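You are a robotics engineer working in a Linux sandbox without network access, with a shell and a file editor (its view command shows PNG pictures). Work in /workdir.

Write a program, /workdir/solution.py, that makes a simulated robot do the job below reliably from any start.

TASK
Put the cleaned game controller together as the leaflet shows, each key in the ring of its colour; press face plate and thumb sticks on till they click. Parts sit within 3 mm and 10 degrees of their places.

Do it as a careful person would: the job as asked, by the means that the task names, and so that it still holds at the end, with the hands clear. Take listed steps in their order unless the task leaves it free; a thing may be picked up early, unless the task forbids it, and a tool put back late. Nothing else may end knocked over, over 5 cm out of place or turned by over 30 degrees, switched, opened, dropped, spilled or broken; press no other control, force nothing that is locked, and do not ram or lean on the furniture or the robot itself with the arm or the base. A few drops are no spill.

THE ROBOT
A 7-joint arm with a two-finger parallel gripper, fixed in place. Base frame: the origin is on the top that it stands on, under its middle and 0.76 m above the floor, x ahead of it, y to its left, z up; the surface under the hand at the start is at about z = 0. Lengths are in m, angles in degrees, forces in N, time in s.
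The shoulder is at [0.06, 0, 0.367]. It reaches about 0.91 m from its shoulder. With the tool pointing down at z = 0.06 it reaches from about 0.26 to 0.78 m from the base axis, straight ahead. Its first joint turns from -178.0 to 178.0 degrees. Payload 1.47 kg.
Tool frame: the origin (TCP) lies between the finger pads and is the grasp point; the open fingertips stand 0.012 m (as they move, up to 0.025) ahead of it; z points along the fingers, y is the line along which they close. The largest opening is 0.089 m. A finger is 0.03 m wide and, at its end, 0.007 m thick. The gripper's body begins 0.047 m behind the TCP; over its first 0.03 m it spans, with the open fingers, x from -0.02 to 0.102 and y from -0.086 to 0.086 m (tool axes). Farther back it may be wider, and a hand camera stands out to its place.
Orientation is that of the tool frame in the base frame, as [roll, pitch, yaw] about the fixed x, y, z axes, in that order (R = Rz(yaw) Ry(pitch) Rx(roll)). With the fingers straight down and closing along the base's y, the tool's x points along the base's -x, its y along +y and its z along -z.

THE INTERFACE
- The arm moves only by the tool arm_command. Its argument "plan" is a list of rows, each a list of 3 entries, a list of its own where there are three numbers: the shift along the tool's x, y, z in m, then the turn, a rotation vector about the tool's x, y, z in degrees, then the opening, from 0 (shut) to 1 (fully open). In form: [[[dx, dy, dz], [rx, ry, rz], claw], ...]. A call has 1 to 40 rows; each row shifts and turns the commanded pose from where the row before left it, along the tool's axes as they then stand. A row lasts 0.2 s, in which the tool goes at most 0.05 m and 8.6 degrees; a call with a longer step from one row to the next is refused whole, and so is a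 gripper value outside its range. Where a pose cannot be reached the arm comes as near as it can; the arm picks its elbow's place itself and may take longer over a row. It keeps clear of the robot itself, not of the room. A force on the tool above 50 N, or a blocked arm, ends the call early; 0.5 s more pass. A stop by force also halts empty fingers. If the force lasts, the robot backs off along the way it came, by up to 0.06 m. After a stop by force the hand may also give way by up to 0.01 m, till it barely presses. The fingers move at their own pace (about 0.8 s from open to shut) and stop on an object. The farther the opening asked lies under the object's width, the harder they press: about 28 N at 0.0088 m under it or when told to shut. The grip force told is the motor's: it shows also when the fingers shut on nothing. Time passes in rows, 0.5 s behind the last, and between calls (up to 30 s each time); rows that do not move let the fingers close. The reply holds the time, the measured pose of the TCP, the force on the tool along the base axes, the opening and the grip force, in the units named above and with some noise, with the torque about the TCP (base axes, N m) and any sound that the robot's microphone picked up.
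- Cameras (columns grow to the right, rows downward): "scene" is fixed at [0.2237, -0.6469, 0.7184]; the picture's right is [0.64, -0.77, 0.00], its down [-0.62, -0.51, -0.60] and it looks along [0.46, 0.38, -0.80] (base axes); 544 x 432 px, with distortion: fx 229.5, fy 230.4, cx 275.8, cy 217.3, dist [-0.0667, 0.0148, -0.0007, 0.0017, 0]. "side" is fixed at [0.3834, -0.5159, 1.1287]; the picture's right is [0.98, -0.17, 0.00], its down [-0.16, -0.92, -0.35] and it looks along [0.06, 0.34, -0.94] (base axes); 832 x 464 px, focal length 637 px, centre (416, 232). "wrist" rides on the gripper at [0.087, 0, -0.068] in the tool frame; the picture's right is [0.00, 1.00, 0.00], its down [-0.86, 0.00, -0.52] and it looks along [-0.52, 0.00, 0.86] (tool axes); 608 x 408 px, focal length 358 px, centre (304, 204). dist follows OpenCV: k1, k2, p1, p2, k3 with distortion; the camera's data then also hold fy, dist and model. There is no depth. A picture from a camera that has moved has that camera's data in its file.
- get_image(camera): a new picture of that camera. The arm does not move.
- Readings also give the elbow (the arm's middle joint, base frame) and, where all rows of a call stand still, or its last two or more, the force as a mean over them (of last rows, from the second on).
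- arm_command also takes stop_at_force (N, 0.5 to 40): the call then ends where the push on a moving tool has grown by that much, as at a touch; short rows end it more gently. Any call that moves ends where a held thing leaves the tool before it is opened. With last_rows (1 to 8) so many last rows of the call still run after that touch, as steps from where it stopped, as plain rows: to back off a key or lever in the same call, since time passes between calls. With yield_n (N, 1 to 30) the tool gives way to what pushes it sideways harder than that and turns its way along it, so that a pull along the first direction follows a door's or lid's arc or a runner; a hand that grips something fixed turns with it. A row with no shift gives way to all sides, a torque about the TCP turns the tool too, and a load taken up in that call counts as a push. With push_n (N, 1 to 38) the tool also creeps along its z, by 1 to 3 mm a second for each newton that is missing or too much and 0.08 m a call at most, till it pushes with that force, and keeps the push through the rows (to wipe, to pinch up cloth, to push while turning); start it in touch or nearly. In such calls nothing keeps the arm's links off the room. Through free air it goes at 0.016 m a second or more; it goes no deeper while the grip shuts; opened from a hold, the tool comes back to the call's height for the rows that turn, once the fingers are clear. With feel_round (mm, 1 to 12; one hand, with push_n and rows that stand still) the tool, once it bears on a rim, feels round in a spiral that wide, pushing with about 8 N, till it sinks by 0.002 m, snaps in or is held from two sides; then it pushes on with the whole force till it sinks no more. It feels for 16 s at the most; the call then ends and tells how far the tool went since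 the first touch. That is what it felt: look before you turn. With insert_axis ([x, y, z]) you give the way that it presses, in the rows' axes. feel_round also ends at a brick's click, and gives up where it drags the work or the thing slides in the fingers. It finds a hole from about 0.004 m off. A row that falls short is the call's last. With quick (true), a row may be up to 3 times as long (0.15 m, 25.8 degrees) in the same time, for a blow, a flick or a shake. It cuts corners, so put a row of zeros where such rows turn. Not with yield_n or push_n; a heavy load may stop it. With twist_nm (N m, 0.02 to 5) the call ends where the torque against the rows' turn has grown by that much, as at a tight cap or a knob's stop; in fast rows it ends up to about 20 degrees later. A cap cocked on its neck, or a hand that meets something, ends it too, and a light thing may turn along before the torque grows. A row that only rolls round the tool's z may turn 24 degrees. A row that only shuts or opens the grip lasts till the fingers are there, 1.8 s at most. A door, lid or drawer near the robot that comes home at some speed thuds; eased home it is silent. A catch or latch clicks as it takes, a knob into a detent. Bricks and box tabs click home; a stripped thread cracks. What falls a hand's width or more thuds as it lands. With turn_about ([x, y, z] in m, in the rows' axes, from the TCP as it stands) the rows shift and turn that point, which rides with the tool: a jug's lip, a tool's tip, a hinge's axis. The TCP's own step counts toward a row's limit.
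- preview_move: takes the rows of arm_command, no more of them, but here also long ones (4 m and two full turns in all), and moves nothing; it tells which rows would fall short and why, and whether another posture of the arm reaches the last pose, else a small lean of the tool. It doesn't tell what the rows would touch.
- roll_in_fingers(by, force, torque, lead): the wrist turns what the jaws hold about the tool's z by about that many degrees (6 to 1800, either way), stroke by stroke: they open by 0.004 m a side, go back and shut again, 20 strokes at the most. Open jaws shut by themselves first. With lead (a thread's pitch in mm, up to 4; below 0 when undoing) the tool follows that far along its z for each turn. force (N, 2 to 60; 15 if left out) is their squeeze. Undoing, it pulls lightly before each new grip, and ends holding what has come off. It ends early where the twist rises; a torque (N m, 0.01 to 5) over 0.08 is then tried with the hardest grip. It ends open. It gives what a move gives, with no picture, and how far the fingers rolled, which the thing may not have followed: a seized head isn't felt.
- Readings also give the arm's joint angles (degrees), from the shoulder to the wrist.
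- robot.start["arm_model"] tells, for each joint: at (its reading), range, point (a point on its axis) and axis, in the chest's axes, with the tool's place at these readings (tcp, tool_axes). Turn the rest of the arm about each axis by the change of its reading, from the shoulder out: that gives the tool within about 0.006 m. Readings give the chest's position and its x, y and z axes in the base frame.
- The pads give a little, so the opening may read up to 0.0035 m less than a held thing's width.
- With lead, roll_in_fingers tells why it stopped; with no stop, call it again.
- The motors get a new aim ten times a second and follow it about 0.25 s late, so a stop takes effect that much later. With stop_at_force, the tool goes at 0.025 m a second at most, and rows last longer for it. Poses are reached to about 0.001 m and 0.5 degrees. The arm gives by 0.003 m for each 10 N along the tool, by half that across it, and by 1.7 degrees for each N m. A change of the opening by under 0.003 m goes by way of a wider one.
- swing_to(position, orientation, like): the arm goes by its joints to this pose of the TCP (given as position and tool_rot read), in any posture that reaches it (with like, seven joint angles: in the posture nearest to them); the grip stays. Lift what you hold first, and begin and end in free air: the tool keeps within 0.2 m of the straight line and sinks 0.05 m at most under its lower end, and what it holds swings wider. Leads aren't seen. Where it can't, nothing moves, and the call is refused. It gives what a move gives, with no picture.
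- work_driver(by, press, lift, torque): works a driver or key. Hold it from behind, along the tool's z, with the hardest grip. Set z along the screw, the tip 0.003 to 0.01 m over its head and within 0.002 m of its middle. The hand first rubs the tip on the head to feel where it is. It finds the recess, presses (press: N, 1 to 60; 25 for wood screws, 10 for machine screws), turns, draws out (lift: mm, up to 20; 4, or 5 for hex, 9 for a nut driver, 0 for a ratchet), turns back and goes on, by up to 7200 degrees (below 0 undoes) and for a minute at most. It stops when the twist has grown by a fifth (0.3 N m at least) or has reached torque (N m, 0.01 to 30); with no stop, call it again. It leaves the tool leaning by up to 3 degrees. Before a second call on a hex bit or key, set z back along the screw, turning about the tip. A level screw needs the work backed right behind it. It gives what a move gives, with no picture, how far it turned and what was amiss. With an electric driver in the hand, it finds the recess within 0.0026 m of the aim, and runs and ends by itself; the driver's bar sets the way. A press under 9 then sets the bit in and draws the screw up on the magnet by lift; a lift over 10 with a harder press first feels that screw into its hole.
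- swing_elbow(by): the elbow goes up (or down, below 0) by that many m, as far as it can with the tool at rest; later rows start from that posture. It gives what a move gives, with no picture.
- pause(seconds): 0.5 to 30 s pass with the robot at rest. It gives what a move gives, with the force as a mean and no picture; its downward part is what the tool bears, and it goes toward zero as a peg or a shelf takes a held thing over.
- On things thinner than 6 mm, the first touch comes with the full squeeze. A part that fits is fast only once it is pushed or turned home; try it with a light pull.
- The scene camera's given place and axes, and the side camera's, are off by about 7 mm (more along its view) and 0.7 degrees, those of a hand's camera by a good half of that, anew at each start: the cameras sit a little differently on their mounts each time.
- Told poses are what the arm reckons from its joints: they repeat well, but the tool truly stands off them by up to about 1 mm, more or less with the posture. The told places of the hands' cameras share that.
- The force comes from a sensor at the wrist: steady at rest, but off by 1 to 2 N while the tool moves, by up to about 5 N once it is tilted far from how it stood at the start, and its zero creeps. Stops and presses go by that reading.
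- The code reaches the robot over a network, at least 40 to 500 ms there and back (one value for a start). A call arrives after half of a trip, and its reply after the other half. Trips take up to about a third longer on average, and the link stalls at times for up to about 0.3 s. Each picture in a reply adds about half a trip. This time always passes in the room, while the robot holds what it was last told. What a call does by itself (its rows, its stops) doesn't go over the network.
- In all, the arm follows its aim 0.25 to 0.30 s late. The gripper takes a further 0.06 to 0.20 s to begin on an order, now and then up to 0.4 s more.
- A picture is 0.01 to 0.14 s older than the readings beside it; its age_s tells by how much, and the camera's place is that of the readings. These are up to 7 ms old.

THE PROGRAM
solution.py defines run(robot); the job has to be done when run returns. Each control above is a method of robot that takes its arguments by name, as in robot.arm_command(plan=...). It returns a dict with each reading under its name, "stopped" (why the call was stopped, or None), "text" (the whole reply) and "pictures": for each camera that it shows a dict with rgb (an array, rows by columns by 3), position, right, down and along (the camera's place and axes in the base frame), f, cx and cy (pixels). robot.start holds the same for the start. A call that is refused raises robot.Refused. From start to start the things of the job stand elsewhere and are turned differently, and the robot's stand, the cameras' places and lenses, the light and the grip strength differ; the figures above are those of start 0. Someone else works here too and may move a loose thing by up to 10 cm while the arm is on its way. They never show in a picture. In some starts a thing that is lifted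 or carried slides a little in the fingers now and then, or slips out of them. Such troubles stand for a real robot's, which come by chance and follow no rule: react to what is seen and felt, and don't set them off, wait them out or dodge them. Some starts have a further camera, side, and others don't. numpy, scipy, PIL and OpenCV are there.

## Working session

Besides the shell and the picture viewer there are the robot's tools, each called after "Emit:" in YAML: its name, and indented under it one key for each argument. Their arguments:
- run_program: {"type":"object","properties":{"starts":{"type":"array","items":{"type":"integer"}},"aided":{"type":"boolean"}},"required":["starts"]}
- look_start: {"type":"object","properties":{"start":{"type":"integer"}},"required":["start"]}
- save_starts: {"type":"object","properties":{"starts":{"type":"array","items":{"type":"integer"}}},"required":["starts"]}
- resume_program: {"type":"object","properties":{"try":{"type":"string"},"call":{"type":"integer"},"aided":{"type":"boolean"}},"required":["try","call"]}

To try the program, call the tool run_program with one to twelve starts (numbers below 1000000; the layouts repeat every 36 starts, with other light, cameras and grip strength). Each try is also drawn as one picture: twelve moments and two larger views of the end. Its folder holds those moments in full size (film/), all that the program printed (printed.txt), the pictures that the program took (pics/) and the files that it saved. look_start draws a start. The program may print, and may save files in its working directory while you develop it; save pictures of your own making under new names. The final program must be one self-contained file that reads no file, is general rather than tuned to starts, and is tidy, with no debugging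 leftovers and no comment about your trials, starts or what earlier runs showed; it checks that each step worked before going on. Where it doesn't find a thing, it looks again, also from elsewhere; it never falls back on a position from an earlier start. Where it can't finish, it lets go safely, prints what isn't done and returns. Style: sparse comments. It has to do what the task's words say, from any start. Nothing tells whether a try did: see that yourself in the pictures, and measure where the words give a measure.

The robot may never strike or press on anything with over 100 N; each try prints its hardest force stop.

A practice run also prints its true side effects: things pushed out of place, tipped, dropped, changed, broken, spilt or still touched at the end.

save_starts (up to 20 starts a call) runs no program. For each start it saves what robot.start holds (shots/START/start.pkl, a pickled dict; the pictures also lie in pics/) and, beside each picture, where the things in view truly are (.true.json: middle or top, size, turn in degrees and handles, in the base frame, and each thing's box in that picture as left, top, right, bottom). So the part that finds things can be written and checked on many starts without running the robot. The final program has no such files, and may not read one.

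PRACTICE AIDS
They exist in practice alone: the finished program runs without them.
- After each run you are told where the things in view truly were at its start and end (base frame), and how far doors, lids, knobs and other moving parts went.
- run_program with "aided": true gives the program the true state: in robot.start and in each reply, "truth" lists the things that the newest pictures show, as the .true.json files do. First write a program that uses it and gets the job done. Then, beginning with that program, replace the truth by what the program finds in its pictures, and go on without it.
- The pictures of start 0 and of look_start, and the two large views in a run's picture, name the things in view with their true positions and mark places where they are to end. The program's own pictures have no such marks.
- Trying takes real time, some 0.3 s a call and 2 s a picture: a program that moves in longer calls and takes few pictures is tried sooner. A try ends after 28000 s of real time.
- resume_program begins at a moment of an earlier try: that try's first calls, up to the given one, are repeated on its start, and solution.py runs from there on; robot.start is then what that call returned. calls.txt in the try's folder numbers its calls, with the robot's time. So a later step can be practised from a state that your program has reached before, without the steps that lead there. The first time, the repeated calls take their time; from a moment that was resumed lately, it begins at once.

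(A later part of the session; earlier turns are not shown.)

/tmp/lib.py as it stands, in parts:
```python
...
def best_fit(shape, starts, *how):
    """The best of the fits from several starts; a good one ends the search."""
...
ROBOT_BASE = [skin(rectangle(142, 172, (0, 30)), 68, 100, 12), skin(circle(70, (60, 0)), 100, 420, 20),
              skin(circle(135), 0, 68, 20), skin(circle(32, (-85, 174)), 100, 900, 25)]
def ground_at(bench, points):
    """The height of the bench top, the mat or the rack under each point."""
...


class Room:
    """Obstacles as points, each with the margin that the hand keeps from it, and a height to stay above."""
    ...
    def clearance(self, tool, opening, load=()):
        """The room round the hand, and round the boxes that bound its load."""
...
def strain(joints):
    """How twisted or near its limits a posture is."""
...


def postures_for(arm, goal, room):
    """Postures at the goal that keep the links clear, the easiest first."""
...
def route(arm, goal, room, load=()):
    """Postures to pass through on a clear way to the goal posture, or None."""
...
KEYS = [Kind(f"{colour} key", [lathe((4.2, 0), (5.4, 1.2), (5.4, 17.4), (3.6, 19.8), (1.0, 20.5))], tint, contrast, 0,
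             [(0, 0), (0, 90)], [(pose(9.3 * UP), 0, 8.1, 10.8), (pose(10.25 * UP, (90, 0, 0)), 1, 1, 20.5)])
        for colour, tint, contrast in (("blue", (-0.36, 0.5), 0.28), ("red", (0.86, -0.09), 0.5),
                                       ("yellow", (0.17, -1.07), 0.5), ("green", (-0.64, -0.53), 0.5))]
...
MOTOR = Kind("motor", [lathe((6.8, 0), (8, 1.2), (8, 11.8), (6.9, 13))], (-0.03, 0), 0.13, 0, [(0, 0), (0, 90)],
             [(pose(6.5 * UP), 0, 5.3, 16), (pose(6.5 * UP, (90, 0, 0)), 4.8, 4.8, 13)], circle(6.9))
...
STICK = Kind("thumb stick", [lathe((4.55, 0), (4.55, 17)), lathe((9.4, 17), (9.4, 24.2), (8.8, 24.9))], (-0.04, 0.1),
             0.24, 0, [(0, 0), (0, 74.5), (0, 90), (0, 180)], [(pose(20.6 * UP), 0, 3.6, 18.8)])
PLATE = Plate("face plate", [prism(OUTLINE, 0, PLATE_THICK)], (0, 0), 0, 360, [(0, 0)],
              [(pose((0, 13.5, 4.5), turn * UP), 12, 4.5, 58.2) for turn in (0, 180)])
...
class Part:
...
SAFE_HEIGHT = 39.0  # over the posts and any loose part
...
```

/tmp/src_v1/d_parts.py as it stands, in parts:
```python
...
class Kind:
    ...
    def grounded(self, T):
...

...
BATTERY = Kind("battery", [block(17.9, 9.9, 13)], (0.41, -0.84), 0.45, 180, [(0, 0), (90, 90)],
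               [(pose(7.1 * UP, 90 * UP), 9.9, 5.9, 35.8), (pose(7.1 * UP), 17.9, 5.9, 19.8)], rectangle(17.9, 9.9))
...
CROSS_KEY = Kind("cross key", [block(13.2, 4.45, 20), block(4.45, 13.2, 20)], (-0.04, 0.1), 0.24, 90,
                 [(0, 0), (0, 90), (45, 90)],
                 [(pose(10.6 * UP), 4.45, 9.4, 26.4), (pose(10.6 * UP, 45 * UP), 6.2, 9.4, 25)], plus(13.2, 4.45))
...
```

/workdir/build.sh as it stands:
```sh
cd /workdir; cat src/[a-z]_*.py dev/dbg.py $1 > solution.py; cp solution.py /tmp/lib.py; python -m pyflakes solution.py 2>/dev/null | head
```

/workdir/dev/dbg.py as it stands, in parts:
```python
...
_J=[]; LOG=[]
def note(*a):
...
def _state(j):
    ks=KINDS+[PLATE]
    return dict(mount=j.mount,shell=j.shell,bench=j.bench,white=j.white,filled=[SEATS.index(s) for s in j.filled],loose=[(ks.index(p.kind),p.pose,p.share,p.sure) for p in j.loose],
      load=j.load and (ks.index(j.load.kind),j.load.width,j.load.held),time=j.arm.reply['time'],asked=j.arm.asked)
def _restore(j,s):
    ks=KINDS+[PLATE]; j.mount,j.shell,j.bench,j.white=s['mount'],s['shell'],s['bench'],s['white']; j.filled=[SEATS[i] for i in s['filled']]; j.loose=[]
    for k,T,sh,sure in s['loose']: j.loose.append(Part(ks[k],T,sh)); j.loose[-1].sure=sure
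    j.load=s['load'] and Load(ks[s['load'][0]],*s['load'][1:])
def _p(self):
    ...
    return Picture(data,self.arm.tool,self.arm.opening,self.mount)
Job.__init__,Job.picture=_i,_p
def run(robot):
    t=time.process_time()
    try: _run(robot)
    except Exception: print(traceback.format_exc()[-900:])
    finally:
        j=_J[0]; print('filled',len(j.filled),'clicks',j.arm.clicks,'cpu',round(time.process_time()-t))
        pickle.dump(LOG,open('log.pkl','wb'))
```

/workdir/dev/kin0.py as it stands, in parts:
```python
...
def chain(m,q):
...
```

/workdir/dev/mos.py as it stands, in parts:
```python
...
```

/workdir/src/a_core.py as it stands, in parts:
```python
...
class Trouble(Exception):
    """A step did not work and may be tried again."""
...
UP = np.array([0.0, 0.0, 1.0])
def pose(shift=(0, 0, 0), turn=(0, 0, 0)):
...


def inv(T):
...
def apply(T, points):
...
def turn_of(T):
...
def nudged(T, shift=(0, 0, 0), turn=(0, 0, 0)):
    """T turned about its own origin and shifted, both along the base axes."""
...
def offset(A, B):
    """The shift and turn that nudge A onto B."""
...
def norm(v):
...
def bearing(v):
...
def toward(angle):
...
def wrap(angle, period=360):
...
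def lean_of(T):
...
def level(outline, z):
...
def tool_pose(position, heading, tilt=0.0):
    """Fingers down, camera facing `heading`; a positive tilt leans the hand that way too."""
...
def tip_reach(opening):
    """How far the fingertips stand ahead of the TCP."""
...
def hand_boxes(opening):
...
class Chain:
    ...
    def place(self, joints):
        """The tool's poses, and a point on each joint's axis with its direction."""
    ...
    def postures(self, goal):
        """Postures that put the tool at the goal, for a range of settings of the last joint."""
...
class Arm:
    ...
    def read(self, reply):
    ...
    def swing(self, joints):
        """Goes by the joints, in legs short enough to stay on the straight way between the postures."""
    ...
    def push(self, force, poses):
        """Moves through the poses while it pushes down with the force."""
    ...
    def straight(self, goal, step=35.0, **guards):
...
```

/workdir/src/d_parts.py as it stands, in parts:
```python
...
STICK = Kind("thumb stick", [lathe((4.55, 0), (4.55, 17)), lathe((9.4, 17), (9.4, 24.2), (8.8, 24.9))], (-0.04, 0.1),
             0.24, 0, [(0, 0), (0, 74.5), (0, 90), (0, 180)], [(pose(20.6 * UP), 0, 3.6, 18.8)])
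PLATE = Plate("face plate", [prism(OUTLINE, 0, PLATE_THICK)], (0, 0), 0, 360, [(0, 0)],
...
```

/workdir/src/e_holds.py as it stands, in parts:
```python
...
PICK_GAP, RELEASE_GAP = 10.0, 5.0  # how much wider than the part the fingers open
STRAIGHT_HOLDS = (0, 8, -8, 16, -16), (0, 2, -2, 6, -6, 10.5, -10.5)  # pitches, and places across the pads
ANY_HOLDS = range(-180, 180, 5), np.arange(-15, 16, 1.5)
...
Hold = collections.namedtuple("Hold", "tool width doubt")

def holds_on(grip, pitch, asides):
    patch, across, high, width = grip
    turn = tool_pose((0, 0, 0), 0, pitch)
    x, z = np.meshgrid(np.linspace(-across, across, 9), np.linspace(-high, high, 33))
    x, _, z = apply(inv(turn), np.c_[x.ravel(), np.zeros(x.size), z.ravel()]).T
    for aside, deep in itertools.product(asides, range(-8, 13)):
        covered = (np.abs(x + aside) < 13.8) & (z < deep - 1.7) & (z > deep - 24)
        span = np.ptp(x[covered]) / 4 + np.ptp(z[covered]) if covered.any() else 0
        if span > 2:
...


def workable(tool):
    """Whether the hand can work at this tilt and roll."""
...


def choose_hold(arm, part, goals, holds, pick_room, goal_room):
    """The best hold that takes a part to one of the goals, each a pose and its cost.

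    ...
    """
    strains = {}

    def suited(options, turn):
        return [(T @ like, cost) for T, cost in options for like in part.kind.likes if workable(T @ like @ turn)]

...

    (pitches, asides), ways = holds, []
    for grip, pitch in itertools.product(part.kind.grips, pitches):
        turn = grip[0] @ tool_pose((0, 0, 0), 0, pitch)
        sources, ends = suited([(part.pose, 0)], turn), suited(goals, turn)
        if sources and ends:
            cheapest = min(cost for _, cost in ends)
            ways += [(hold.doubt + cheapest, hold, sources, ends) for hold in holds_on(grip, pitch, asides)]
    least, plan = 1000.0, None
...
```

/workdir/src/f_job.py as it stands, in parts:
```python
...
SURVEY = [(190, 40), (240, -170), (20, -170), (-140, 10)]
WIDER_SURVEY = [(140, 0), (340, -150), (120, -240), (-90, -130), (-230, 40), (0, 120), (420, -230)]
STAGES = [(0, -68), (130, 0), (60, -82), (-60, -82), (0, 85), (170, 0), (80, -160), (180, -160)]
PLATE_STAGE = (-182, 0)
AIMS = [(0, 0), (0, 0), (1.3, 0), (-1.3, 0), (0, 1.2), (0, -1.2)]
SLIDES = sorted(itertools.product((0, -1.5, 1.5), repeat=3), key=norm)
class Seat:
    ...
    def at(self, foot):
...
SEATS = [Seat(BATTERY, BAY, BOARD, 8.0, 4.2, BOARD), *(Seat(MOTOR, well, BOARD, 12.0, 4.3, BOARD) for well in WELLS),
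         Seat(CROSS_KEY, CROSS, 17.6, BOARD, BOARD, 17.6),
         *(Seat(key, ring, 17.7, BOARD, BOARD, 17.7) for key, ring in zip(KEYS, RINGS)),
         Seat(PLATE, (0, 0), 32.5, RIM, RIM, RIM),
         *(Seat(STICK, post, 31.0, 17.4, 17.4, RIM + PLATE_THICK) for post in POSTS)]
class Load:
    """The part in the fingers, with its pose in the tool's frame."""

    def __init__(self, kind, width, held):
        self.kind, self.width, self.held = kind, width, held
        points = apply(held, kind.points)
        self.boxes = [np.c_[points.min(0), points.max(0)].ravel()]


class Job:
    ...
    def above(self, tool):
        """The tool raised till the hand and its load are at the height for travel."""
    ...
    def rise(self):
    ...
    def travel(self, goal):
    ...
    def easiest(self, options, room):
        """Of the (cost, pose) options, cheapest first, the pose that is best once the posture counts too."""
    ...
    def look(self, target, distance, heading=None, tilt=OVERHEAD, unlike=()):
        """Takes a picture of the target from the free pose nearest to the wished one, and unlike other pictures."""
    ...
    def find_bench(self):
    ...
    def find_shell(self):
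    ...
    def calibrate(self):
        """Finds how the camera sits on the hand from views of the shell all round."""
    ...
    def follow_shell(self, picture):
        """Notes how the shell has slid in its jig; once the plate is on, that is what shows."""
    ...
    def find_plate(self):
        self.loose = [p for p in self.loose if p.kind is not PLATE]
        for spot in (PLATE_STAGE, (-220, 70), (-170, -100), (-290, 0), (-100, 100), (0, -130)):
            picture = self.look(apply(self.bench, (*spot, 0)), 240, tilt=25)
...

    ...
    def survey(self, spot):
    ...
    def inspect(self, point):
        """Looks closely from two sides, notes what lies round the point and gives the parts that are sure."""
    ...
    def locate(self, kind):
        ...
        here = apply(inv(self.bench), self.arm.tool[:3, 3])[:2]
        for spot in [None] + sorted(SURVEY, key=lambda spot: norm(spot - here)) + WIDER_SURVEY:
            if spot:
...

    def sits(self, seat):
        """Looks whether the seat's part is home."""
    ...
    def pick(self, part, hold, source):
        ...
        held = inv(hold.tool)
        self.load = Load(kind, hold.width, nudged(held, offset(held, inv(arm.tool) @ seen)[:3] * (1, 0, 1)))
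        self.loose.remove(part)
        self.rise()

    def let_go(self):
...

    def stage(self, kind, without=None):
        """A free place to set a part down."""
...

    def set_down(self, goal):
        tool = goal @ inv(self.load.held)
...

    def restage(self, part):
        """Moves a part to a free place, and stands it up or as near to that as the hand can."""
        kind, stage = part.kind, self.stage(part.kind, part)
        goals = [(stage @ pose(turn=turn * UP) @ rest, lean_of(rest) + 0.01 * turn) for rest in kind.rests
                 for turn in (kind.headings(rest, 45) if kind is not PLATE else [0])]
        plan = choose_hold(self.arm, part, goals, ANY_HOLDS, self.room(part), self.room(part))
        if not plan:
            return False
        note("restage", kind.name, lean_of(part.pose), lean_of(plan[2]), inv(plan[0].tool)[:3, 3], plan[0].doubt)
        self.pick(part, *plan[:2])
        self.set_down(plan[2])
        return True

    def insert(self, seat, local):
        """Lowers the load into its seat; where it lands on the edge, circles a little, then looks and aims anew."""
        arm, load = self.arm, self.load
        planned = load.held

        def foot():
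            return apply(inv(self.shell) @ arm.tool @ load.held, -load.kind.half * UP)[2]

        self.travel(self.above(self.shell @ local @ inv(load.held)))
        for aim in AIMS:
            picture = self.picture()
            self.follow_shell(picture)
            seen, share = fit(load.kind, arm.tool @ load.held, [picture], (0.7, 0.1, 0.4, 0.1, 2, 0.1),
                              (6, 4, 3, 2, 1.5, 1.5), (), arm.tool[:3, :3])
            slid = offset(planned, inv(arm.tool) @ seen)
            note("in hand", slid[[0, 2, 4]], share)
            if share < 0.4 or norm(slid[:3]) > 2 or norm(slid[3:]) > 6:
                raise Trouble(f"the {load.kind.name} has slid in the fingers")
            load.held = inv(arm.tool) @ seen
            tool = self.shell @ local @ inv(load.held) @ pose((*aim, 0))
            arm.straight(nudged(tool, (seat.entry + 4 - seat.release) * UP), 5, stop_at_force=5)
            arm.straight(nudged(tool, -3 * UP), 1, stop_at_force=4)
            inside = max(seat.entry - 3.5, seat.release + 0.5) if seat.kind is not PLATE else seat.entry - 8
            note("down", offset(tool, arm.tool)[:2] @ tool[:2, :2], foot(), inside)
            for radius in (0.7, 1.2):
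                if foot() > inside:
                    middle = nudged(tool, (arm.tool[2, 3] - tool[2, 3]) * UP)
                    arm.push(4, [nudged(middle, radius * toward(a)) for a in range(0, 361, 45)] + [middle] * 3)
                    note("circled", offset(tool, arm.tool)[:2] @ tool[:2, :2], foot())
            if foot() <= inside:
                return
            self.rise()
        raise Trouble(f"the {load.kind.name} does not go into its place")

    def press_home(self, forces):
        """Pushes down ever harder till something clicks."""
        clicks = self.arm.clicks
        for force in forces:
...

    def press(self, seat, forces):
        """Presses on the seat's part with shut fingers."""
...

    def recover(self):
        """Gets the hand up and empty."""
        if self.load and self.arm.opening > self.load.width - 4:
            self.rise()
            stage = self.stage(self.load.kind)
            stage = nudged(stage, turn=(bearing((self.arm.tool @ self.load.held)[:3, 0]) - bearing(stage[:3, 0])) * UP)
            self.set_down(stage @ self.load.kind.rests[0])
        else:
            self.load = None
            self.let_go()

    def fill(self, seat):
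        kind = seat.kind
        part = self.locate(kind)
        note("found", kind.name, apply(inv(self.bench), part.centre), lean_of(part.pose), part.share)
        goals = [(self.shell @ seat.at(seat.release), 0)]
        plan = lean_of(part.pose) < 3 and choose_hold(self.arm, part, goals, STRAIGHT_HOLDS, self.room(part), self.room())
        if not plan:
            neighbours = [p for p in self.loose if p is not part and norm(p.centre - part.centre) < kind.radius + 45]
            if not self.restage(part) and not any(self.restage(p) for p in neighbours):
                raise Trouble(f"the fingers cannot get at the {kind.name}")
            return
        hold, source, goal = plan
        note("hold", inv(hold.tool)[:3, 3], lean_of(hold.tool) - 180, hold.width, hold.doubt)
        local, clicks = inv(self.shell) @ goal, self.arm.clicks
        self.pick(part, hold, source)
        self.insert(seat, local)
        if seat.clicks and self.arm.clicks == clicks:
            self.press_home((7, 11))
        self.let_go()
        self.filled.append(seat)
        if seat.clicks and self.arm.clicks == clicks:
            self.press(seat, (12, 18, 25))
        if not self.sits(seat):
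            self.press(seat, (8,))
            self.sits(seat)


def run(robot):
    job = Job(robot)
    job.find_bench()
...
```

View /tmp/m.png

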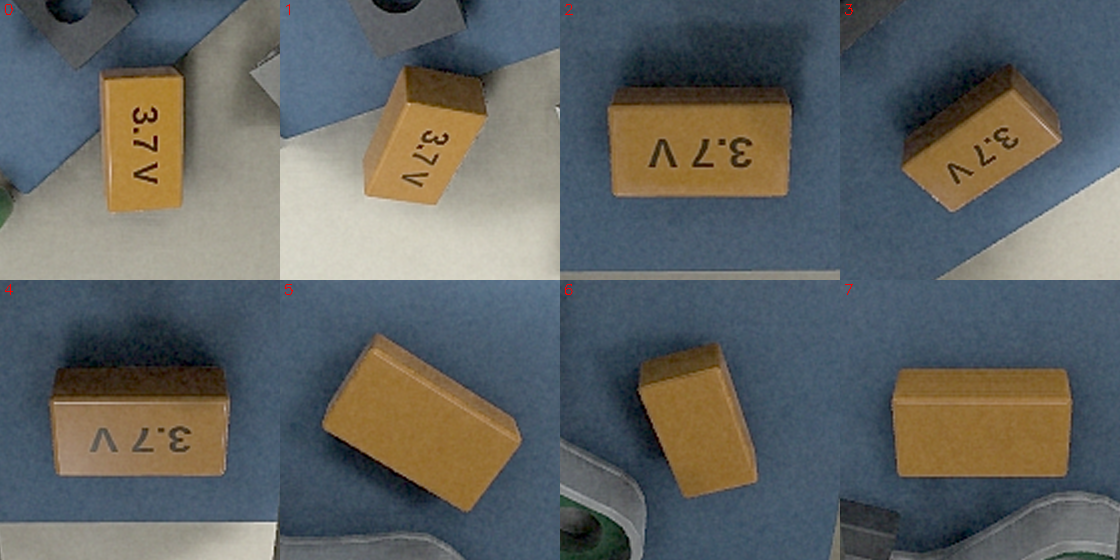

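```bash
cd /workdir && python - <<'E'
import re
def sub(f,a,b):
    s=open(f).read(); assert s.count(a)==1,(f,a,s.count(a)); open(f,'w').write(s.replace(a,b))
def cut(f,a,b,new):
    s=open(f).read(); i=s.index(a); k=s.index(b,i) if b else len(s); open(f,'w').write(s[:i]+new+s[k:])
J='src/f_job.py'
sub(J,'''WIDER_SURVEY = [(140, 0), (340, -150), (120, -240), (-90, -130), (-230, 40), (0, 120), (420, -230)]
STAGES = [(0, -68), (130, 0), (60, -82), (-60, -82), (0, 85), (170, 0), (80, -160), (180, -160)]
PLATE_STAGE = (-182, 0)
''','''WIDER_SURVEY = [(140, 0), (340, -150), (120, -240), (-90, -130), (-230, 40), (-80, 120), (120, 200), (420, -230)]
PLATE_STAGES = [(-182, 0), (60, -170), (200, -170)]
STAGES = [(0, -68), (130, 0), (170, 0), (0, 85), (80, -160), (180, -160),
          *((x, -94) for x in (-90, -30, 30, 80, 140, 200))]  # at the mat's edge a finger can dip below the part
''')
sub(J,'for spot in (PLATE_STAGE, (-220, 70)','for spot in (PLATE_STAGES[0], (-220, 70)')
sub(J,'''    """The part in the fingers, with its pose in the tool's frame."""

    def __init__(self, kind, width, held):
        self.kind, self.width, self.held = kind, width, held
''','''    """The part in the fingers, with its pose in the tool's frame and where it was taken."""

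    def __init__(self, kind, width, held, source):
        self.kind, self.width, self.held, self.source = kind, width, held, source
''')
sub(J,'''* (1, 0, 1)))
''','''* (1, 0, 1)), seen)
''')
cut(J,'    def stage(self, kind','    def set_down','''    def stages(self, kind):
        """Free places to set a part down, each with a cost."""
        taken = cKDTree(np.vstack([(0, 0, 0)] + [apply(p.pose, p.kind.solid) for p in self.loose]))
        for spot in apply(self.bench, level(np.array(PLATE_STAGES if kind is PLATE else STAGES), 0)):
            stage = pose((*spot[:2], ground_at(self.bench, spot)), bearing(self.bench[:3, 0]) * UP)
            free = taken.query(apply(stage @ kind.rests[0], kind.solid))[0].min()
            if free > 10:
                yield stage, max(0, 30 - free) + 0.02 * norm(spot - self.shell[:3, 3])

''')
cut(J,'    def restage(self','    def insert','''    def restage(self, part):
        """Stands a part up at a free place, or else lays it there so that it can be stood up next."""
        kind, room, stages = part.kind, self.room(part), sorted(self.stages(part.kind), key=lambda stage: stage[1])
        upright = [(stage @ kind.rests[0], cost) for stage, cost in stages]
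        plan = choose_hold(self.arm, kind, part.pose, upright, ANY_HOLDS, room, room)
        for (stage, _), rest, turn in itertools.product(stages[:3], kind.rests[1:3], (-90, 180, -135, -45, 135, 0, 90)):
            if plan:
                break
            between = stage @ pose(turn=turn * UP) @ rest
            onward = [goal for goal in upright if norm(offset(goal[0], between)[:3]) > 45]
            if lean_of(rest) < 135 and choose_hold(self.arm, kind, between, onward, ANY_HOLDS, room, room):
                plan = choose_hold(self.arm, kind, part.pose, [(between, 0)], ANY_HOLDS, room, room)
        if plan:
            note("restage", kind.name, lean_of(part.pose), lean_of(plan[2]), inv(plan[0].tool)[:3, 3], plan[0].doubt,
                 apply(inv(self.bench), plan[2][:3, 3]))
            self.pick(part, *plan[:2])
            self.set_down(plan[2])
        return plan is not None

''')
cut(J,'        arm, load = self.arm, self.load\n        planned','    def press_home','''        arm, load = self.arm, self.load
        gripped = load.held
        inside = max(seat.entry - 3.5, seat.release + 0.5) if seat.kind is not PLATE else seat.entry - 8

        def foot():
            return apply(inv(self.shell) @ arm.tool @ load.held, -load.kind.half * UP)[2]

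        self.travel(self.above(self.shell @ local @ inv(load.held)))
        for aim in AIMS:
            picture = self.picture()
            starts = [arm.tool @ nudged(gripped, slide * UP) for slide in (0, 3, -3, 6, -6)]
            seen, share = best_fit(load.kind, starts, [picture], (0.7, 0.1, 0.3, 0.1, 2, 0.1), (6, 4, 3, 2, 1.5, 1.5),
                                   (), arm.tool[:3, :3])
            slid = offset(gripped, inv(arm.tool) @ seen)
            note("in hand", slid[[0, 2, 4]], share)
            if share > 0.4:
                load.held = inv(arm.tool) @ seen
            if share <= 0.4 or norm(slid[:3]) > 2.2 or norm(slid[3:]) > 7:
                raise Trouble(f"the {load.kind.name} has slid in the fingers")
            self.follow_shell(picture)
            tool = self.shell @ local @ inv(load.held) @ pose((*aim, 0))
            arm.straight(nudged(tool, (seat.entry + 4 - seat.release) * UP), 5, stop_at_force=5)
            arm.straight(nudged(tool, -3 * UP), 1, stop_at_force=4)
            note("down", offset(tool, arm.tool)[:2] @ tool[:2, :2], foot(), inside)
            for radius in (0.7, 1.2):
                if foot() > inside:
                    middle = nudged(tool, (arm.tool[2, 3] - tool[2, 3]) * UP)
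                    arm.push(4, [nudged(middle, radius * toward(a)) for a in range(0, 361, 45)] + [middle] * 3)
                    note("circled", offset(tool, arm.tool)[:2] @ tool[:2, :2], foot())
            if foot() <= inside:
                return
            self.rise()
        raise Trouble(f"the {load.kind.name} does not go into its place")

''')
cut(J,'    def recover(self)',None,'''    def recover(self):
        """Gets the hand up and empty; a load goes to a free place, or else back where it was taken."""
        load, room = self.load, self.room()
        if load and self.arm.opening > load.width - 4:
            self.rise()
            tools = [(cost, stage @ load.kind.rests[0] @ like @ inv(load.held))
                     for stage, cost in self.stages(load.kind) for like in load.kind.likes] + [(500, load.source @ inv(load.held))]
            free = [(cost, T) for cost, T in tools
                    if cost == 500 or workable(T) and room.clearance(nudged(T, 2 * UP), load.width + RELEASE_GAP) > 1.5]
            self.set_down(self.easiest(sorted(free, key=lambda option: option[0]), room) @ load.held)
        else:
            self.load = None
            self.let_go()

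    def fetch(self, seat):
        """Takes up a part for the seat, after moving it or its neighbours if need be; gives its pose in the shell."""
        kind = seat.kind
        for _ in range(5):
            part = self.locate(kind)
            note("found", kind.name, apply(inv(self.bench), part.centre), lean_of(part.pose), part.share)
            plan = lean_of(part.pose) < 3 and choose_hold(self.arm, kind, part.pose, [(self.shell @ seat.at(seat.release), 0)],
                                                          STRAIGHT_HOLDS, self.room(part), self.room())
            if plan:
                note("hold", inv(plan[0].tool)[:3, 3], lean_of(plan[0].tool) - 180, plan[0].width, plan[0].doubt)
                self.pick(part, *plan[:2])
                return inv(self.shell) @ plan[2]
            neighbours = [p for p in self.loose if p is not part and norm(p.centre - part.centre) < kind.radius + 45]
            if not self.restage(part) and not any(self.restage(p) for p in neighbours):
                break
        raise Trouble(f"the fingers cannot get at the {kind.name}")

    def fill(self, seat):
        if seat not in self.filled:
            local, self.clicks_before = self.fetch(seat), self.arm.clicks
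            self.insert(seat, local)
            if seat.clicks and self.arm.clicks == self.clicks_before:
                self.press_home((7, 11))
            self.let_go()
            self.filled.append(seat)
        if seat.clicks and self.arm.clicks == self.clicks_before:
            self.press(seat, (12, 18, 25))
        if not self.sits(seat):
            self.press(seat, (8,))
            self.sits(seat)

    def persist(self, step, *details):
        """Does a step, and again after any trouble."""
        for attempt in range(8):
            try:
                if attempt:
                    self.recover()
                return step(*details)
            except (Trouble, self.robot.Refused) as trouble:
                note("TROUBLE", trouble)
                reason = trouble
        raise Trouble(reason)

    def prepare(self):
        self.find_bench()
        self.find_shell()
        self.calibrate()
        self.find_plate()
        for spot in SURVEY[::-1]:
            self.survey(spot)


def run(robot):
    job = Job(robot)
    try:
        job.prepare()
        for seat in SEATS:
            job.persist(job.fill, seat)
    except Trouble as trouble:
        print("Not done:", trouble)
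''')
sub(J,'for spot in [None] + sorted(SURVEY,','for spot in [None, tuple(here)] + sorted(SURVEY,')
H='src/e_holds.py'
sub(H,'def choose_hold(arm, part, goals,','def choose_hold(arm, kind, start, goals,')
sub(H,'in part.kind.likes if','in kind.likes if'); sub(H,'product(part.kind.grips','product(kind.grips'); sub(H,'suited([(part.pose, 0)], turn)','suited([(start, 0)], turn)')
sub(H,'takes a part to one of','takes a part from its start to one of')
D='dev/dbg.py'
sub(D,"j.load.width,j.load.held)","j.load.width,j.load.held,j.load.source)")
sub(D,"Load(ks[s['load'][0]],*s['load'][1:])","Load(ks[s['load'][0]],*(s['load'][1:]+(None,))[:3])")
sub(D,"Job.__init__,Job.picture=_i,_p","""Job.__init__,Job.picture=_i,_p
_read=Arm.read
def _r(self,reply):
    _read(self,reply)
    if _J and 'contact_force' in reply:
        j=_J[0]; B=inv(j.bench) if j.bench is not None else np.eye(4)
        open('moves.txt','a').write('%6.1f %s t%.0f w%.1f F%s %s %s\\n'%(reply['time'],np.round(apply(B,self.tool[:3,3]),1),np.degrees(np.arctan2(self.tool[2,0],-self.tool[2,2])),self.opening,np.round(B[:3,:3]@reply['contact_force'],1),reply.get('heard') or '',(reply.get('stopped') or '')[:50]))
    return reply
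Arm.read=_r""")
E
sh build.sh; cat > /tmp/t.py <<'E'
import sys; sys.path[:0]=['/workdir/dev']
from lg import *
tilt=lambda T:np.degrees(np.arctan2(T[2,0],-T[2,2]))
j,p=load('020_start10',52)
j.loose=[q for q in j.loose if q.kind is not KEYS[1]]
for kind,r in ((KEYS[1],1),(STICK,3),(MOTOR,1)):
  for yaw in (-90,0,90,180):
    part=Part(kind,j.bench@pose((80,-170,-6),(0,0,yaw))@kind.rests[r],1)
    j.pick=lambda part,h,s: print('   pick tilt',round(tilt(s@h.tool)),end=' ') or setattr(j,'h',h)
    j.set_down=lambda g: print('set tilt',round(tilt(g@j.h.tool)),end=' ')
    t=time.time(); j.restage(part); print(yaw,round(time.time()-t,1))
    if kind is STICK: break
E
python /tmp/t.py
```

```text
restage red key 89.99999999999999 0.0 [-10.9   0.   24.3] 13.472047044875868 [ 30.  -94.   10.2]
   pick tilt 65 set tilt -25 -90 2.1
restage red key 89.99999999999999 0.0 [-9.5  0.  26.4] 20.69003126428768 [ 30.  -94.   10.2]
   pick tilt 55 set tilt -35 0 3.9
restage red key 89.99999999999999 0.0 [-9.5  0.  26.4] 20.69003126428768 [ 30.  -94.   10.2]
   pick tilt 55 set tilt -35 90 4.8
restage red key 89.99999999999999 0.0 [-11.    0.   24.3] 16.362978521587692 [ 80.  -94.   10.2]
   pick tilt 60 set tilt -30 180 3.9
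-90 402.4
restage motor 89.99999999999999 0.0 [-7.5  0.  26.3] 27.94513185170998 [ 30.  -94.    6.5]
   pick tilt 65 set tilt -25 -90 23.6
restage motor 89.99999999999999 89.99999999999999 [ 0.   0.  19.2] 5.263157894736841 [  0. -68.   8.]
   pick tilt 0 set tilt 0 0 36.5
restage motor 89.99999999999999 89.99999999999999 [ 0.   0.  19.2] 5.263157894736841 [  0. -68.   8.]
   pick tilt 0 set tilt 0 90 38.8
restage motor 89.99999999999999 0.0 [-7.5  0.  26.3] 27.94513185170998 [ 30.  -94.    6.5]
   pick tilt 65 set tilt -25 180 26.5
```

```bash
cd /workdir && cat > dev/ed.py <<'E'
def sub(f,a,b):
    f='/workdir/'+f; s=open(f).read(); assert s.count(a)==1,(f,a,s.count(a)); open(f,'w').write(s.replace(a,b))
def cut(f,a,b,new):
    f='/workdir/'+f; s=open(f).read(); i=s.index(a); k=s.index(b,i) if b else len(s); open(f,'w').write(s[:i]+new+s[k:])
A,B,C,P,H,J,D='src/a_core.py','src/b_vision.py','src/c_things.py','src/d_parts.py','src/e_holds.py','src/f_job.py','dev/dbg.py'
E
cd dev && python - <<'E'
from ed import *
cut(H,'def holds_on','def workable','''def holds_on(kind, grip, pitch, asides):
    patch, across, high, width = grip
    turn = tool_pose((0, 0, 0), 0, pitch)
    x, z = np.meshgrid(np.linspace(-across, across, 9), np.linspace(-high, high, 33))
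    x, _, z = apply(inv(turn), np.c_[x.ravel(), np.zeros(x.size), z.ravel()]).T
    body = apply(inv(patch @ turn), kind.solid)
    wider = body[np.abs(body[:, 1]) > width / 2 + 1.5]
    for aside, deep in itertools.product(asides, range(-8, 13)):
        covered = (np.abs(x + aside) < 13.8) & (z < deep - 1.7) & (z > deep - 24)
        span = np.ptp(x[covered]) / 4 + np.ptp(z[covered]) if covered.any() else 0
        if span > 2 and not ((np.abs(wider[:, 0] + aside) < 17) & (wider[:, 2] < deep + 1.5)).any():
            yield Hold(patch @ turn @ pose((-aside, 0, deep - tip_reach(width))), width,
                       60 / span + 0.15 * abs(aside) + 0.05 * abs(pitch))


''')
sub(H,'holds_on(grip, pitch, asides)]','holds_on(kind, grip, pitch, asides)]')
sub(P,'[(pose(20.6 * UP), 0, 3.6, 18.8)])','[(pose(20.6 * UP), 0, 3.6, 18.8), (pose(6 * UP), 0, 6, 9.1)])')
cut(J,'        for (stage, _), rest, turn in itertools','        if plan:\n            note("restage"','''        sides = [rest for rest in kind.rests if 45 < lean_of(rest) < 135 and lean_of(part.pose) > 45]
        for (stage, _), turn, rest in itertools.product(stages[:3], (-90, 180, -135, -45, 135, 0, 90), sides[:2]):
            if plan:
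                break
            between = stage @ pose(turn=turn * UP) @ rest
            onward = [goal for goal in upright if norm(offset(goal[0], between)[:3]) > 45]
            if choose_hold(self.arm, kind, between, onward, ANY_HOLDS, room, room):
                plan = choose_hold(self.arm, kind, part.pose, [(between, 0)], ANY_HOLDS, room, room)
''')
E
cat > flip.py <<'E'


def _run(robot):
    job=Job(robot); job.prepare()
    for kind,r in ((MOTOR,1),(CROSS_KEY,2),(BATTERY,1)):
      try:
        part=job.locate(kind); c=part.centre
        note('upright',kind.name); job.look(c,130,tilt=-20)
        for rest in (kind.rests[r],kind.grounded(pose(turn=(180,0,0)))):
            room=job.room(part)
            goals=[(s@pose(turn=t*UP)@rest,c+0.3*abs(wrap(t-90))) for s,c in job.stages(kind) for t in ((0,45,90,135) if lean_of(rest)<100 else (0,))]
            plan=choose_hold(job.arm,kind,part.pose,goals,ANY_HOLDS,room,room)
            if not plan: note('TROUBLE','no plan',kind.name); break
            note('turn',kind.name,plan[0].doubt)
            job.pick(part,*plan[:2]); job.set_down(plan[2])
            found=[p for p in job.inspect(plan[2][:3,3]) if p.kind is kind]
            note('seen',[lean_of(p.pose) for p in found],[p.share for p in found]); job.look(plan[2][:3,3],130,tilt=-20)
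            part=min(found,key=lambda p:norm(p.centre-plan[2][:3,3]))
            if part.pose[:3,2]@plan[2][:3,2]<0: part.pose=part.pose@pose(turn=(180,0,0))
      except Trouble as t:
        note('TROUBLE',t); job.recover()
E
cd .. && python /tmp/t.py 2>&1 | sed -n 9,10p; sh build.sh dev/flip.py
```

```text
-90 387.9
restage motor 89.99999999999999 0.0 [-7.5  0.  26.3] 27.94513185170998 [ 30.  -94.    6.5]
```

Emit:
run_program:
  starts: [0]
  aided: true

```text
start 0: the program ran to its end; ended at 198 s after 86 calls; force stops 0; side effects: gp cross is still touched; picture: runs/021_start0/film.png
truly, at the start (base frame, m): rumble motor middle [0.274, -0.212, 0.007], turned -74.0 degrees; rumble motor middle [0.434, -0.219, 0.013], turned -41.0 degrees; orange battery middle [0.52, -0.173, 0.013], turned 45.0 degrees; yellow push key middle [0.442, -0.338, 0.01], turned 103.0 degrees; red push key middle [0.491, -0.209, 0.016], turned -60.0 degrees; green push key middle [0.413, -0.319, 0.01], turned -33.0 degrees; blue push key middle [0.423, -0.168, 0.016], turned -45.0 degrees; cross key middle [0.474, -0.256, 0.016], turned 115.0 degrees; face plate middle [0.22, 0.117, 0.011], turned -45.0 degrees; thumb stick middle [0.571, -0.125, 0.018], turned 170.0 degrees; thumb stick middle [0.498, -0.144, 0.018], turned 75.0 degrees; controller shell middle [0.349, -0.011, 0.022], turned -45.0 degrees; blue work mat middle [0.354, -0.007, 0.008], turned -45.0 degrees; kitchen scale tare button middle [0.675, -0.11, 0.019], slid to -0.0 (shut 0.0, open 0.002); measuring jug middle [0.516, 0.163, 0.073], turned -35.0 degrees; kitchen scale middle [0.697, -0.01, 0.009], turned -45.0 degrees
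truly, at the end (base frame, m): 
truly, parts that move: kitchen scale tare button slides from 0 (shut) to 2 (open) mm: -0 at the start, -0 to -0 on the way, -0 at the end; right bench drawer slides from 0 (shut) to 310 (open) mm: 0 at the start, 0 to 0 on the way, 0 at the end
TROUBLE no plan motor
TROUBLE no clear way for the hand
", line 1010, in travel
    raise Trouble("no clear way for the hand")
<run_path>.Trouble: no clear way for the hand

During handling of the above exception, another exception occurred:

Traceback (most recent call last):
  File "solution.py", line 1414, in run
    try: _run(robot)
         ~~~~^^^^^^^
  File "solution.py", line 1439, in _run
    note('TROUBLE',t); job.recover()
                       ~~~~~~~~~~~^^
  File "solution.py", line 1315, in recover
    self.set_down(self.easiest(sorted(free, key=lambda option: option[0]), room) @ load.held)
    ~~~~~~~~~~~~~^^^^^^^^^^^^^^^^^^^^^^^^^^^^^^^^^^^^^^^^^^^^^^^^^^^^^^^^^^^^^^^^^^^^^^^^^^^^
  File "solution.py", line 1219, in set_down
    self.travel(self.above(tool))
    ~~~~~~~~~~~^^^^^^^^^^^^^^^^^^
  File "solution.py", line 1010, in travel
    raise Trouble("no clear way for the hand")
<run_path>.Trouble: no clear way for the hand

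filled 0 clicks 0 cpu 89
```

```bash
cd /workdir; cat runs/021_start0/notes.txt; tail -22 runs/021_start0/moves.txt; tail -14 runs/021_start0/calls.txt
```

```text
  32 p7 plate [-128.1 129.0  5.0  0.1  -0.1  0.0] 0.99
  69 p13 upright motor
  74 p14 TROUBLE no plan motor
 108 p16 upright cross key
 114 p17 turn cross key 7.96
 131 p18 hover [ 0.1 -0.8 1.0] 0.68 0.58
 136 p18 gripped 25.50 [ 0.6 0.5 -0.2]
 163 p20 seen [89.9] [0.6]
 167 p21 turn cross key 12.00
 187 p22 hover [0.1 0.3 0.7] 0.64 0.55
 192 p22 gripped 25.50 [ 0.3 -0.9 -1.0]
 195 p22 TROUBLE no clear way for the hand
 143.9 [ -0.2 -49.1  81.3] t-35 w24.8 F[-0.5 -0.1 -0.1]  
 148.3 [ -0.1 -49.5  34.1] t-35 w24.8 F[-0.2 -0.1  0.3]  stopped in row 19: the force on the tool changed b
 149.7 [ -0.1 -49.5  34. ] t-35 w30.3 F[-0.1 -0.1 -0.1]  
 151.5 [ -0.5 -49.4  71.9] t-35 w30.3 F[-0.3 -0.1 -0.1]  
 152.7 [ -0.8 -49.7  92. ] t-35 w30.3 F[-0.1  0.2 -0.1]  
 154.6 [-35.9 -22.4  72.3] t-1 w30.3 F[0.1 0.  0.1]  
 156.6 [  7.7 -85.5  72. ] t10 w30.3 F[-0.1 -0.  -0.2]  
 158.3 [  7.7 -85.3  71.8] t10 w88.4 F[ 0.1 -0.1 -0.3]  
 160.0 [ 23.5 -86.2  72.1] t3 w88.4 F[ 0.1 -0.2 -0.2]  
 161.5 [ 25.6 -77.5  70.2] t-2 w88.4 F[-0.4 -0.3 -0.4]  
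 163.0 [  8.1 -71.5  66.9] t-5 w88.4 F[ 0.3 -0.1  0.1]  
 166.6 [ -8.3 -40.2  86.3] t-20 w88.4 F[-0.1 -0.6 -0.2]  
 174.3 [ -8.1 -40.4  86.1] t-20 w34.8 F[ 0.1 -0.5 -0.2]  
 176.7 [ 85.3  -2.9 133.9] t-18 w34.8 F[-0.6  0.4 -0.3]  
 178.2 [ 89.1 -25.4 167.8] t-26 w34.8 F[ 0.6 -0.6 -0.7]  
 179.8 [  5.1 -88.9 181.5] t-25 w34.8 F[-0.1 -0.3 -0.3]  
 183.5 [ 74.8 -89.4 155. ] t29 w34.8 F[ 0.2 -0.2 -0.6]  
 187.0 [  4.6 -88.7  71.5] t-25 w34.8 F[ 0.6 -0.4 -0.5]  
 190.9 [  4.6 -89.   30.7] t-25 w34.8 F[ 0.3 -0.1 -0.8]  
 192.5 [  5.8 -89.1  30.7] t-25 w25.5 F[ 0.1 -0.2  0.7]  
 195.0 [  5.7 -88.9  81.2] t-25 w25.5 F[ 0.3  0.  -0.5]  
 197.8 [  5.6 -89.4  95.5] t-25 w25.5 F[ 0.2 -0.4 -0.6]  
68 163.1 s get_image
69 166.6 s swing_to
70 166.7 s get_image
71 174.3 s arm_command
72 176.7 s swing_to
73 178.2 s swing_to
74 179.8 s swing_to
75 183.5 s swing_to
76 187.0 s swing_to
77 187.0 s get_image
78 190.9 s arm_command
79 192.5 s arm_command
80 195.0 s arm_command
81 197.8 s arm_command
```

```bash
cd /workdir && cat > /tmp/t.py <<'E'
import sys; sys.path[:0]=['/workdir/dev']
from lg import *
tilt=lambda T:np.degrees(np.arctan2(T[2,0],-T[2,2]))
run='021_start0'
j,p=load(run,21); kind=CROSS_KEY
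part=[q for q in j.loose if q.kind is kind and q.sure][0]
print(inv(j.bench)@part.pose, apply(inv(j.bench),(0,0,0)))
room=j.room(part)
for flip in (0,180):
  P0=part.pose@pose(turn=(flip,0,0))
  plan=choose_hold(j.arm,kind,P0,[(s@kind.grounded(pose(turn=(180,0,0))),c) for s,c in j.stages(kind)],ANY_HOLDS,room,room)
  h,s,g=plan; print(tilt(s@h.tool),tilt(g@h.tool),h.doubt,apply(inv(j.bench),g[:3,3]))
  if abs(tilt(s@h.tool)+25)<3: break
j,p=load(run,22); j.load=Load(kind,25,inv(h.tool),s); j.arm.opening=25; j.arm.asked=16
goal=j.above(g@h.tool); room=j.room(floor=SAFE_HEIGHT)
Q=postures_for(j.arm,goal,room); print(j.arm.joints,Q, strain(Q))
for q in Q[:9:3]: print(route(j.arm,q,room,j.load.boxes))
print(room.clearance(goal,25,j.load.boxes),room.clearance(j.arm.tool,25,j.load.boxes))
E
python /tmp/t.py
```

```text
[[  0.7   0.7  -0.    5.3]
 [ -0.   -0.   -1.  -72.1]
 [ -0.7   0.7   0.   12. ]
 [  0.    0.    0.    1. ]] [-255.  -239.    -6.5]
-35.07565609578752 55.0 11.987772125920355 [ 80. -94.  10.]
-24.924343904212467 65.0 12.001673438737015 [ 80. -94.  10.]
[-118.5   30.7   48.9  169.8  -73.8    0.   138.5] [[ -60.7   42.9    8.   116.4   29.2   80.  -163.5]
 [ -68.8   44.    16.2  116.9   24.4   77.6 -159.5]
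 [ -51.9   42.6   -1.   115.8   34.    83.  -167.5]
 [ -76.    45.7   23.4  117.3   19.7   75.7 -155.5]
 [ -82.4   48.    29.8  117.6   14.9   74.2 -151.5]
 [ -88.    50.6   35.3  117.8   10.2   73.2 -147.5]
 [ -93.    53.6   40.1  117.9    5.5   72.6 -143.5]
 [ -97.4   56.9   44.4  118.     0.8   72.3 -139.5]
 [-101.3   60.4   48.1  118.    -4.    72.4 -135.5]
 [-104.9   64.2   51.5  117.8   -8.7   72.9 -131.5]
 [-108.1   68.2   54.7  117.6  -13.4   73.9 -127.5]
 [-111.1   72.5   57.6  117.4  -18.1   75.2 -123.5]
 [-113.9   77.1   60.4  117.   -22.9   76.9 -119.5]
 [-117.7   84.7   64.4  116.3  -30.1   80.5 -113.5]
 [-123.4   99.5   71.4  114.7  -42.3   89.3 -103.5]] [ 7.1  7.3  7.5  9.  10.4 11.6 12.6 13.4 14.8 16.3 17.7 19.1 20.4 22.3 25.6]
[array([-142.8,  -23.5,   82.7,  158.6, -116.7,  -55.5, -157.8]), array([ -59. ,   39.5,    6.2,  117.5,   30.3,   82.4, -163.5]), array([ -60.7,   42.9,    8. ,  116.4,   29.2,   80. , -163.5])]
[array([-142.8,  -23.5,   82.7,  158.6, -116.7,  -55.5, -157.8]), array([ -59. ,   39.5,    6.2,  117.5,   30.3,   82.4, -163.5]), array([ -76. ,   45.7,   23.4,  117.3,   19.7,   75.7, -155.5])]
[array([-142.8,  -23.5,   82.7,  158.6, -116.7,  -55.5, -157.8]), array([ -59. ,   39.5,    6.2,  117.5,   30.3,   82.4, -163.5]), array([ -93. ,   53.6,   40.1,  117.9,    5.5,   72.6, -143.5])]
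9.999999999999993 -0.44701218914680396
```

```bash
cd /workdir && cat > dev/x.py <<'E'


def _run(robot):
    job=Job(robot); arm=job.arm; job.bench=np.eye(4)
    import re
    def go(q):
        try: arm.swing(np.array(q,float)); print('ok',np.round(arm.joints))
        except robot.Refused as e: print('REF',q,str(e)[:400])
    print(arm.joints)
    go([-142.8,-23.5,82.7,158.6,-116.7,-55.5,-157.8])
    go([-59.,39.5,6.2,117.5,30.3,82.4,-163.5])
    T=tool_pose((200,-60,80),0,0)
    for hd,p in ((0,(200,-60,80)),(180,(250,0,80)),(90,(250,0,80))):
        S=inv(arm.tool)@tool_pose(p,hd,0)
        r=robot.preview_move(plan=[[(S[:3,3]/1000).tolist(),turn_of(S).tolist(),0.2]]); print({k:v for k,v in r.items() if k!='pictures'})
E
sh build.sh dev/x.py
```

```text
(no output)
```

Emit:
resume_program:
  try: "021_start0"
  call: 80

```text
start 0: the program ran to its end; ended at 195 s after 5 calls; force stops 0; side effects: gp cross is still touched; picture: runs/022_start0/film.png
truly, at the start (base frame, m): rumble motor middle [0.274, -0.212, 0.007], turned -74.0 degrees; rumble motor middle [0.434, -0.219, 0.013], turned -41.0 degrees; orange battery middle [0.52, -0.173, 0.013], turned 45.0 degrees; yellow push key middle [0.442, -0.338, 0.01], turned 103.0 degrees; red push key middle [0.491, -0.209, 0.016], turned -60.0 degrees; green push key middle [0.413, -0.319, 0.01], turned -33.0 degrees; blue push key middle [0.423, -0.168, 0.016], turned -45.0 degrees; cross key middle [0.474, -0.256, 0.016], turned 115.0 degrees; face plate middle [0.22, 0.117, 0.011], turned -45.0 degrees; thumb stick middle [0.571, -0.125, 0.018], turned 170.0 degrees; thumb stick middle [0.498, -0.144, 0.018], turned 75.0 degrees; controller shell middle [0.349, -0.011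, 0.022], turned -45.0 degrees; blue work mat middle [0.354, -0.007, 0.008], turned -45.0 degrees; kitchen scale tare button middle [0.675, -0.11, 0.019], slid to -0.0 (shut 0.0, open 0.002); measuring jug middle [0.516, 0.163, 0.073], turned -35.0 degrees; kitchen scale middle [0.697, -0.01, 0.009], turned -45.0 degrees
truly, at the end (base frame, m): 
truly, parts that move: kitchen scale tare button slides from 0 (shut) to 2 (open) mm: -0 at the start, -0 to -0 on the way, -0 at the end; right bench drawer slides from 0 (shut) to 310 (open) mm: 0 at the start, 0 to 0 on the way, 0 at the end
[ -48.5   20.8  -12.6  160.7 -101.3  -29.   176.3]
REF [-142.8, -23.5, 82.7, 158.6, -116.7, -55.5, -157.8] it found no way there; nothing moved
REF [-59.0, 39.5, 6.2, 117.5, 30.3, 82.4, -163.5] it found no way there; nothing moved
{'stopped': None, 'text': "would fall short: row 1 (row 1: the arm would meet the robot's body; short by 0.044 m and 24.0 degrees; no clear posture reaches the last pose from here; it does with the tool turned by [0.0, 15.0, 0.0] degrees about the base axes)", 'would fall short': "row 1 (row 1: the arm would meet the robot's body; short by 0.044 m and 24.0 degrees; no clear posture reaches the last pose from here; it does with the tool turned by [0.0, 15.0, 0.0] degrees about the base axes)"}
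{'stopped': None, 'text': 'every row is in reach', 'every row is in reach': ''}
{'stopped': None, 'text': 'every row is in reach', 'every row is in reach': ''}
filled 0 clicks 0 cpu 0
```

```bash
cd /workdir && cat > dev/x.py <<'E'


def _run(robot):
    job=Job(robot); arm=job.arm; job.bench=np.eye(4)
    room=Room(pose((3000,3000,-500)),[])
    def go(q):
        q=np.array(q,float); way=np.linspace(arm.joints,q,12); Ts=arm.chain.place(way)[0]
        info='clr %s z %s'%(np.round([room.clearance(T,25) for T in Ts[::2]]),np.round(Ts[::3,2,3]))
        try: arm.swing(q); print('ok',np.round(arm.joints),info); return True
        except robot.Refused as e: print('REF',q,str(e)[:60],info)
    q0=arm.joints.copy(); print(q0,arm.tool[:3,3])
    for d in ([0,0,0,0,0,0,-5],[0,0,0,0,0,0,-40],[0,0,0,0,0,0,-112],[0,0,0,0,0,0,-300],[-3,6,6,-14,44,37,0],[-3,6,6,-14,44,37,-112],[-31,-15,32,0,-5,-9,0],[-31,-15,32,0,-5,-9,-112]):
        if go(q0+d): go(q0)
E
sh build.sh dev/x.py
```

```text
(no output)
```

Emit:
resume_program:
  try: "021_start0"
  call: 81

```text
start 0: the program ran to its end; ended at 220 s after 16 calls; force stops 0; side effects: none; picture: runs/023_start0/film.png
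truly, at the start (base frame, m): rumble motor middle [0.274, -0.212, 0.007], turned -74.0 degrees; rumble motor middle [0.434, -0.219, 0.013], turned -41.0 degrees; orange battery middle [0.52, -0.173, 0.013], turned 45.0 degrees; yellow push key middle [0.442, -0.338, 0.01], turned 103.0 degrees; red push key middle [0.491, -0.209, 0.016], turned -60.0 degrees; green push key middle [0.413, -0.319, 0.01], turned -33.0 degrees; blue push key middle [0.423, -0.168, 0.016], turned -45.0 degrees; cross key middle [0.474, -0.256, 0.016], turned 115.0 degrees; face plate middle [0.22, 0.117, 0.011], turned -45.0 degrees; thumb stick middle [0.571, -0.125, 0.018], turned 170.0 degrees; thumb stick middle [0.498, -0.144, 0.018], turned 75.0 degrees; controller shell middle [0.349, -0.011, 0.022], turned -45.0 degrees; blue work mat middle [0.354, -0.007, 0.008], turned -45.0 degrees; kitchen scale tare button middle [0.675, -0.11, 0.019], slid to -0.0 (shut 0.0, open 0.002); measuring jug middle [0.516, 0.163, 0.073], turned -35.0 degrees; kitchen scale middle [0.697, -0.01, 0.009], turned -45.0 degrees
truly, at the end (base frame, m): 
truly, parts that move: kitchen scale tare button slides from 0 (shut) to 2 (open) mm: -0 at the start, -0 to -0 on the way, -0 at the end; right bench drawer slides from 0 (shut) to 310 (open) mm: 0 at the start, 0 to 0 on the way, 0 at the end
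[  5.7  36.6 -61.8 162.2 -91.4 -56.4 175.2] [290.  -78.6 102.2]
ok [  4.  34. -60. 162. -92. -54. 170.] clr [20. 20. 20. 20. 20. 20.] z [102. 102. 102. 102.]
ok [  3.  34. -60. 162. -92. -54. 175.] clr [20. 20. 20. 20. 20. 20.] z [102. 102. 102. 102.]
ok [  3.  34. -60. 162. -93. -54. 136.] clr [20. 20. 20. 20. 20. 20.] z [102. 102. 102. 102.]
ok [  3.  34. -60. 162. -92. -54. 175.] clr [20. 20. 20. 20. 20. 20.] z [102. 102. 102. 102.]
ok [  4.  34. -60. 162. -92. -54.  63.] clr [20. 20. 20. 20. 20. 20.] z [102. 102. 102. 102.]
ok [  3.  34. -60. 162. -93. -54. 175.] clr [20. 20. 20. 20. 20. 20.] z [102. 102. 102. 102.]
REF [   5.7   36.6  -61.8  162.2  -91.4  -56.4 -124.8] it found no way there; nothing moved clr [20. 20. 20. 20. 20. 20.] z [102. 102. 102. 102.]
ok [  1.  40. -51. 150. -32. -18. 161.] clr [20. 20. 20. 20. 20. 20.] z [102.  73.  58.  55.]
ok [  4.  34. -60. 162. -92. -54. 176.] clr [20. 20. 20. 20. 20. 20.] z [57. 57. 63. 81.]
REF [  2.7  42.6 -55.8 148.2 -47.4 -19.4  63.2] it found no way there; nothing moved clr [20. 20. 20. 20. 20. 20.] z [102.  73.  58.  55.]
ok [-26.  21. -29. 162. -96. -65. 175.] clr [20. 20. 20. 20. 20. 20.] z [ 60.  78. 115. 166.]
ok [  3.  34. -60. 162. -92. -54. 175.] clr [20. 20. 20. 20. 20. 20.] z [206. 170. 139. 114.]
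Traceback (most recent call last):
  File "solution.py", line 1414, in run
    try: _run(robot)
         ~~~~^^^^^^^
  File "solution.py", line 1431, in _run
    if go(q0+d): go(q0)
       ~~^^^^^^
  File "solution.py", line 1427, in go
    try: arm.swing(q); print('ok',np.round(arm.joints),info); return True
         ~~~~~~~~~^^^
  File "solution.py", line 257, in swing
    raise Trouble(reply["stopped"])
<run_path>.Trouble: the held thing left the tool; the commanded pose is now the measured one

filled 0 clicks 0 cpu 0
```

```bash
cd /workdir && cat > dev/x.py <<'E'


def _run(robot):
    job=Job(robot); arm=job.arm; job.bench=np.eye(4)
    room=Room(pose((3000,3000,-500)),[]); tree=cKDTree(np.vstack(ROBOT_BASE))
    def clr(T):
        p=apply(inv(T),np.vstack(ROBOT_BASE)).T
        d=[np.maximum(b[0::2]-p,p-b[1::2]).max(0) for b in hand_boxes(25)[...,None]]
        k=np.argmin([x.min() for x in d]); return '%d(b%d z%d)'%(d[k].min(),k,np.vstack(ROBOT_BASE)[d[k].argmin(),2])
    for az in (0,-35,30):
      arm.swing(arm.chain.postures(tool_pose(450*toward(az)+250*UP,az+100))[6])
      for hd,tilt,z in ((0,0,40),(0,0,80),(45,0,80),(-45,0,80),(90,0,80),(180,0,80),(0,-25,40),(0,30,80),(180,30,80)):
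        lo,hi=150,480; why=''
        for _ in range(6):
            r=(lo+hi)/2; S=inv(arm.tool)@tool_pose(r*toward(az)+z*UP,az+hd,tilt)
            t=robot.preview_move(plan=[[(S[:3,3]/1000).tolist(),turn_of(S).tolist(),0.3]])['text']
            if 'no clear posture' in t: lo=r; why=t[32:62]
            else: hi=r
        T=tool_pose(hi*toward(az)+z*UP,az+hd,tilt); Q=arm.chain.postures(T)
        print(az,hd,tilt,z,'r',round(hi),clr(T),'strain',round(min(strain(Q),default=-1)),why[-14:])
E
sh build.sh dev/x.py
```

```text
(no output)
```

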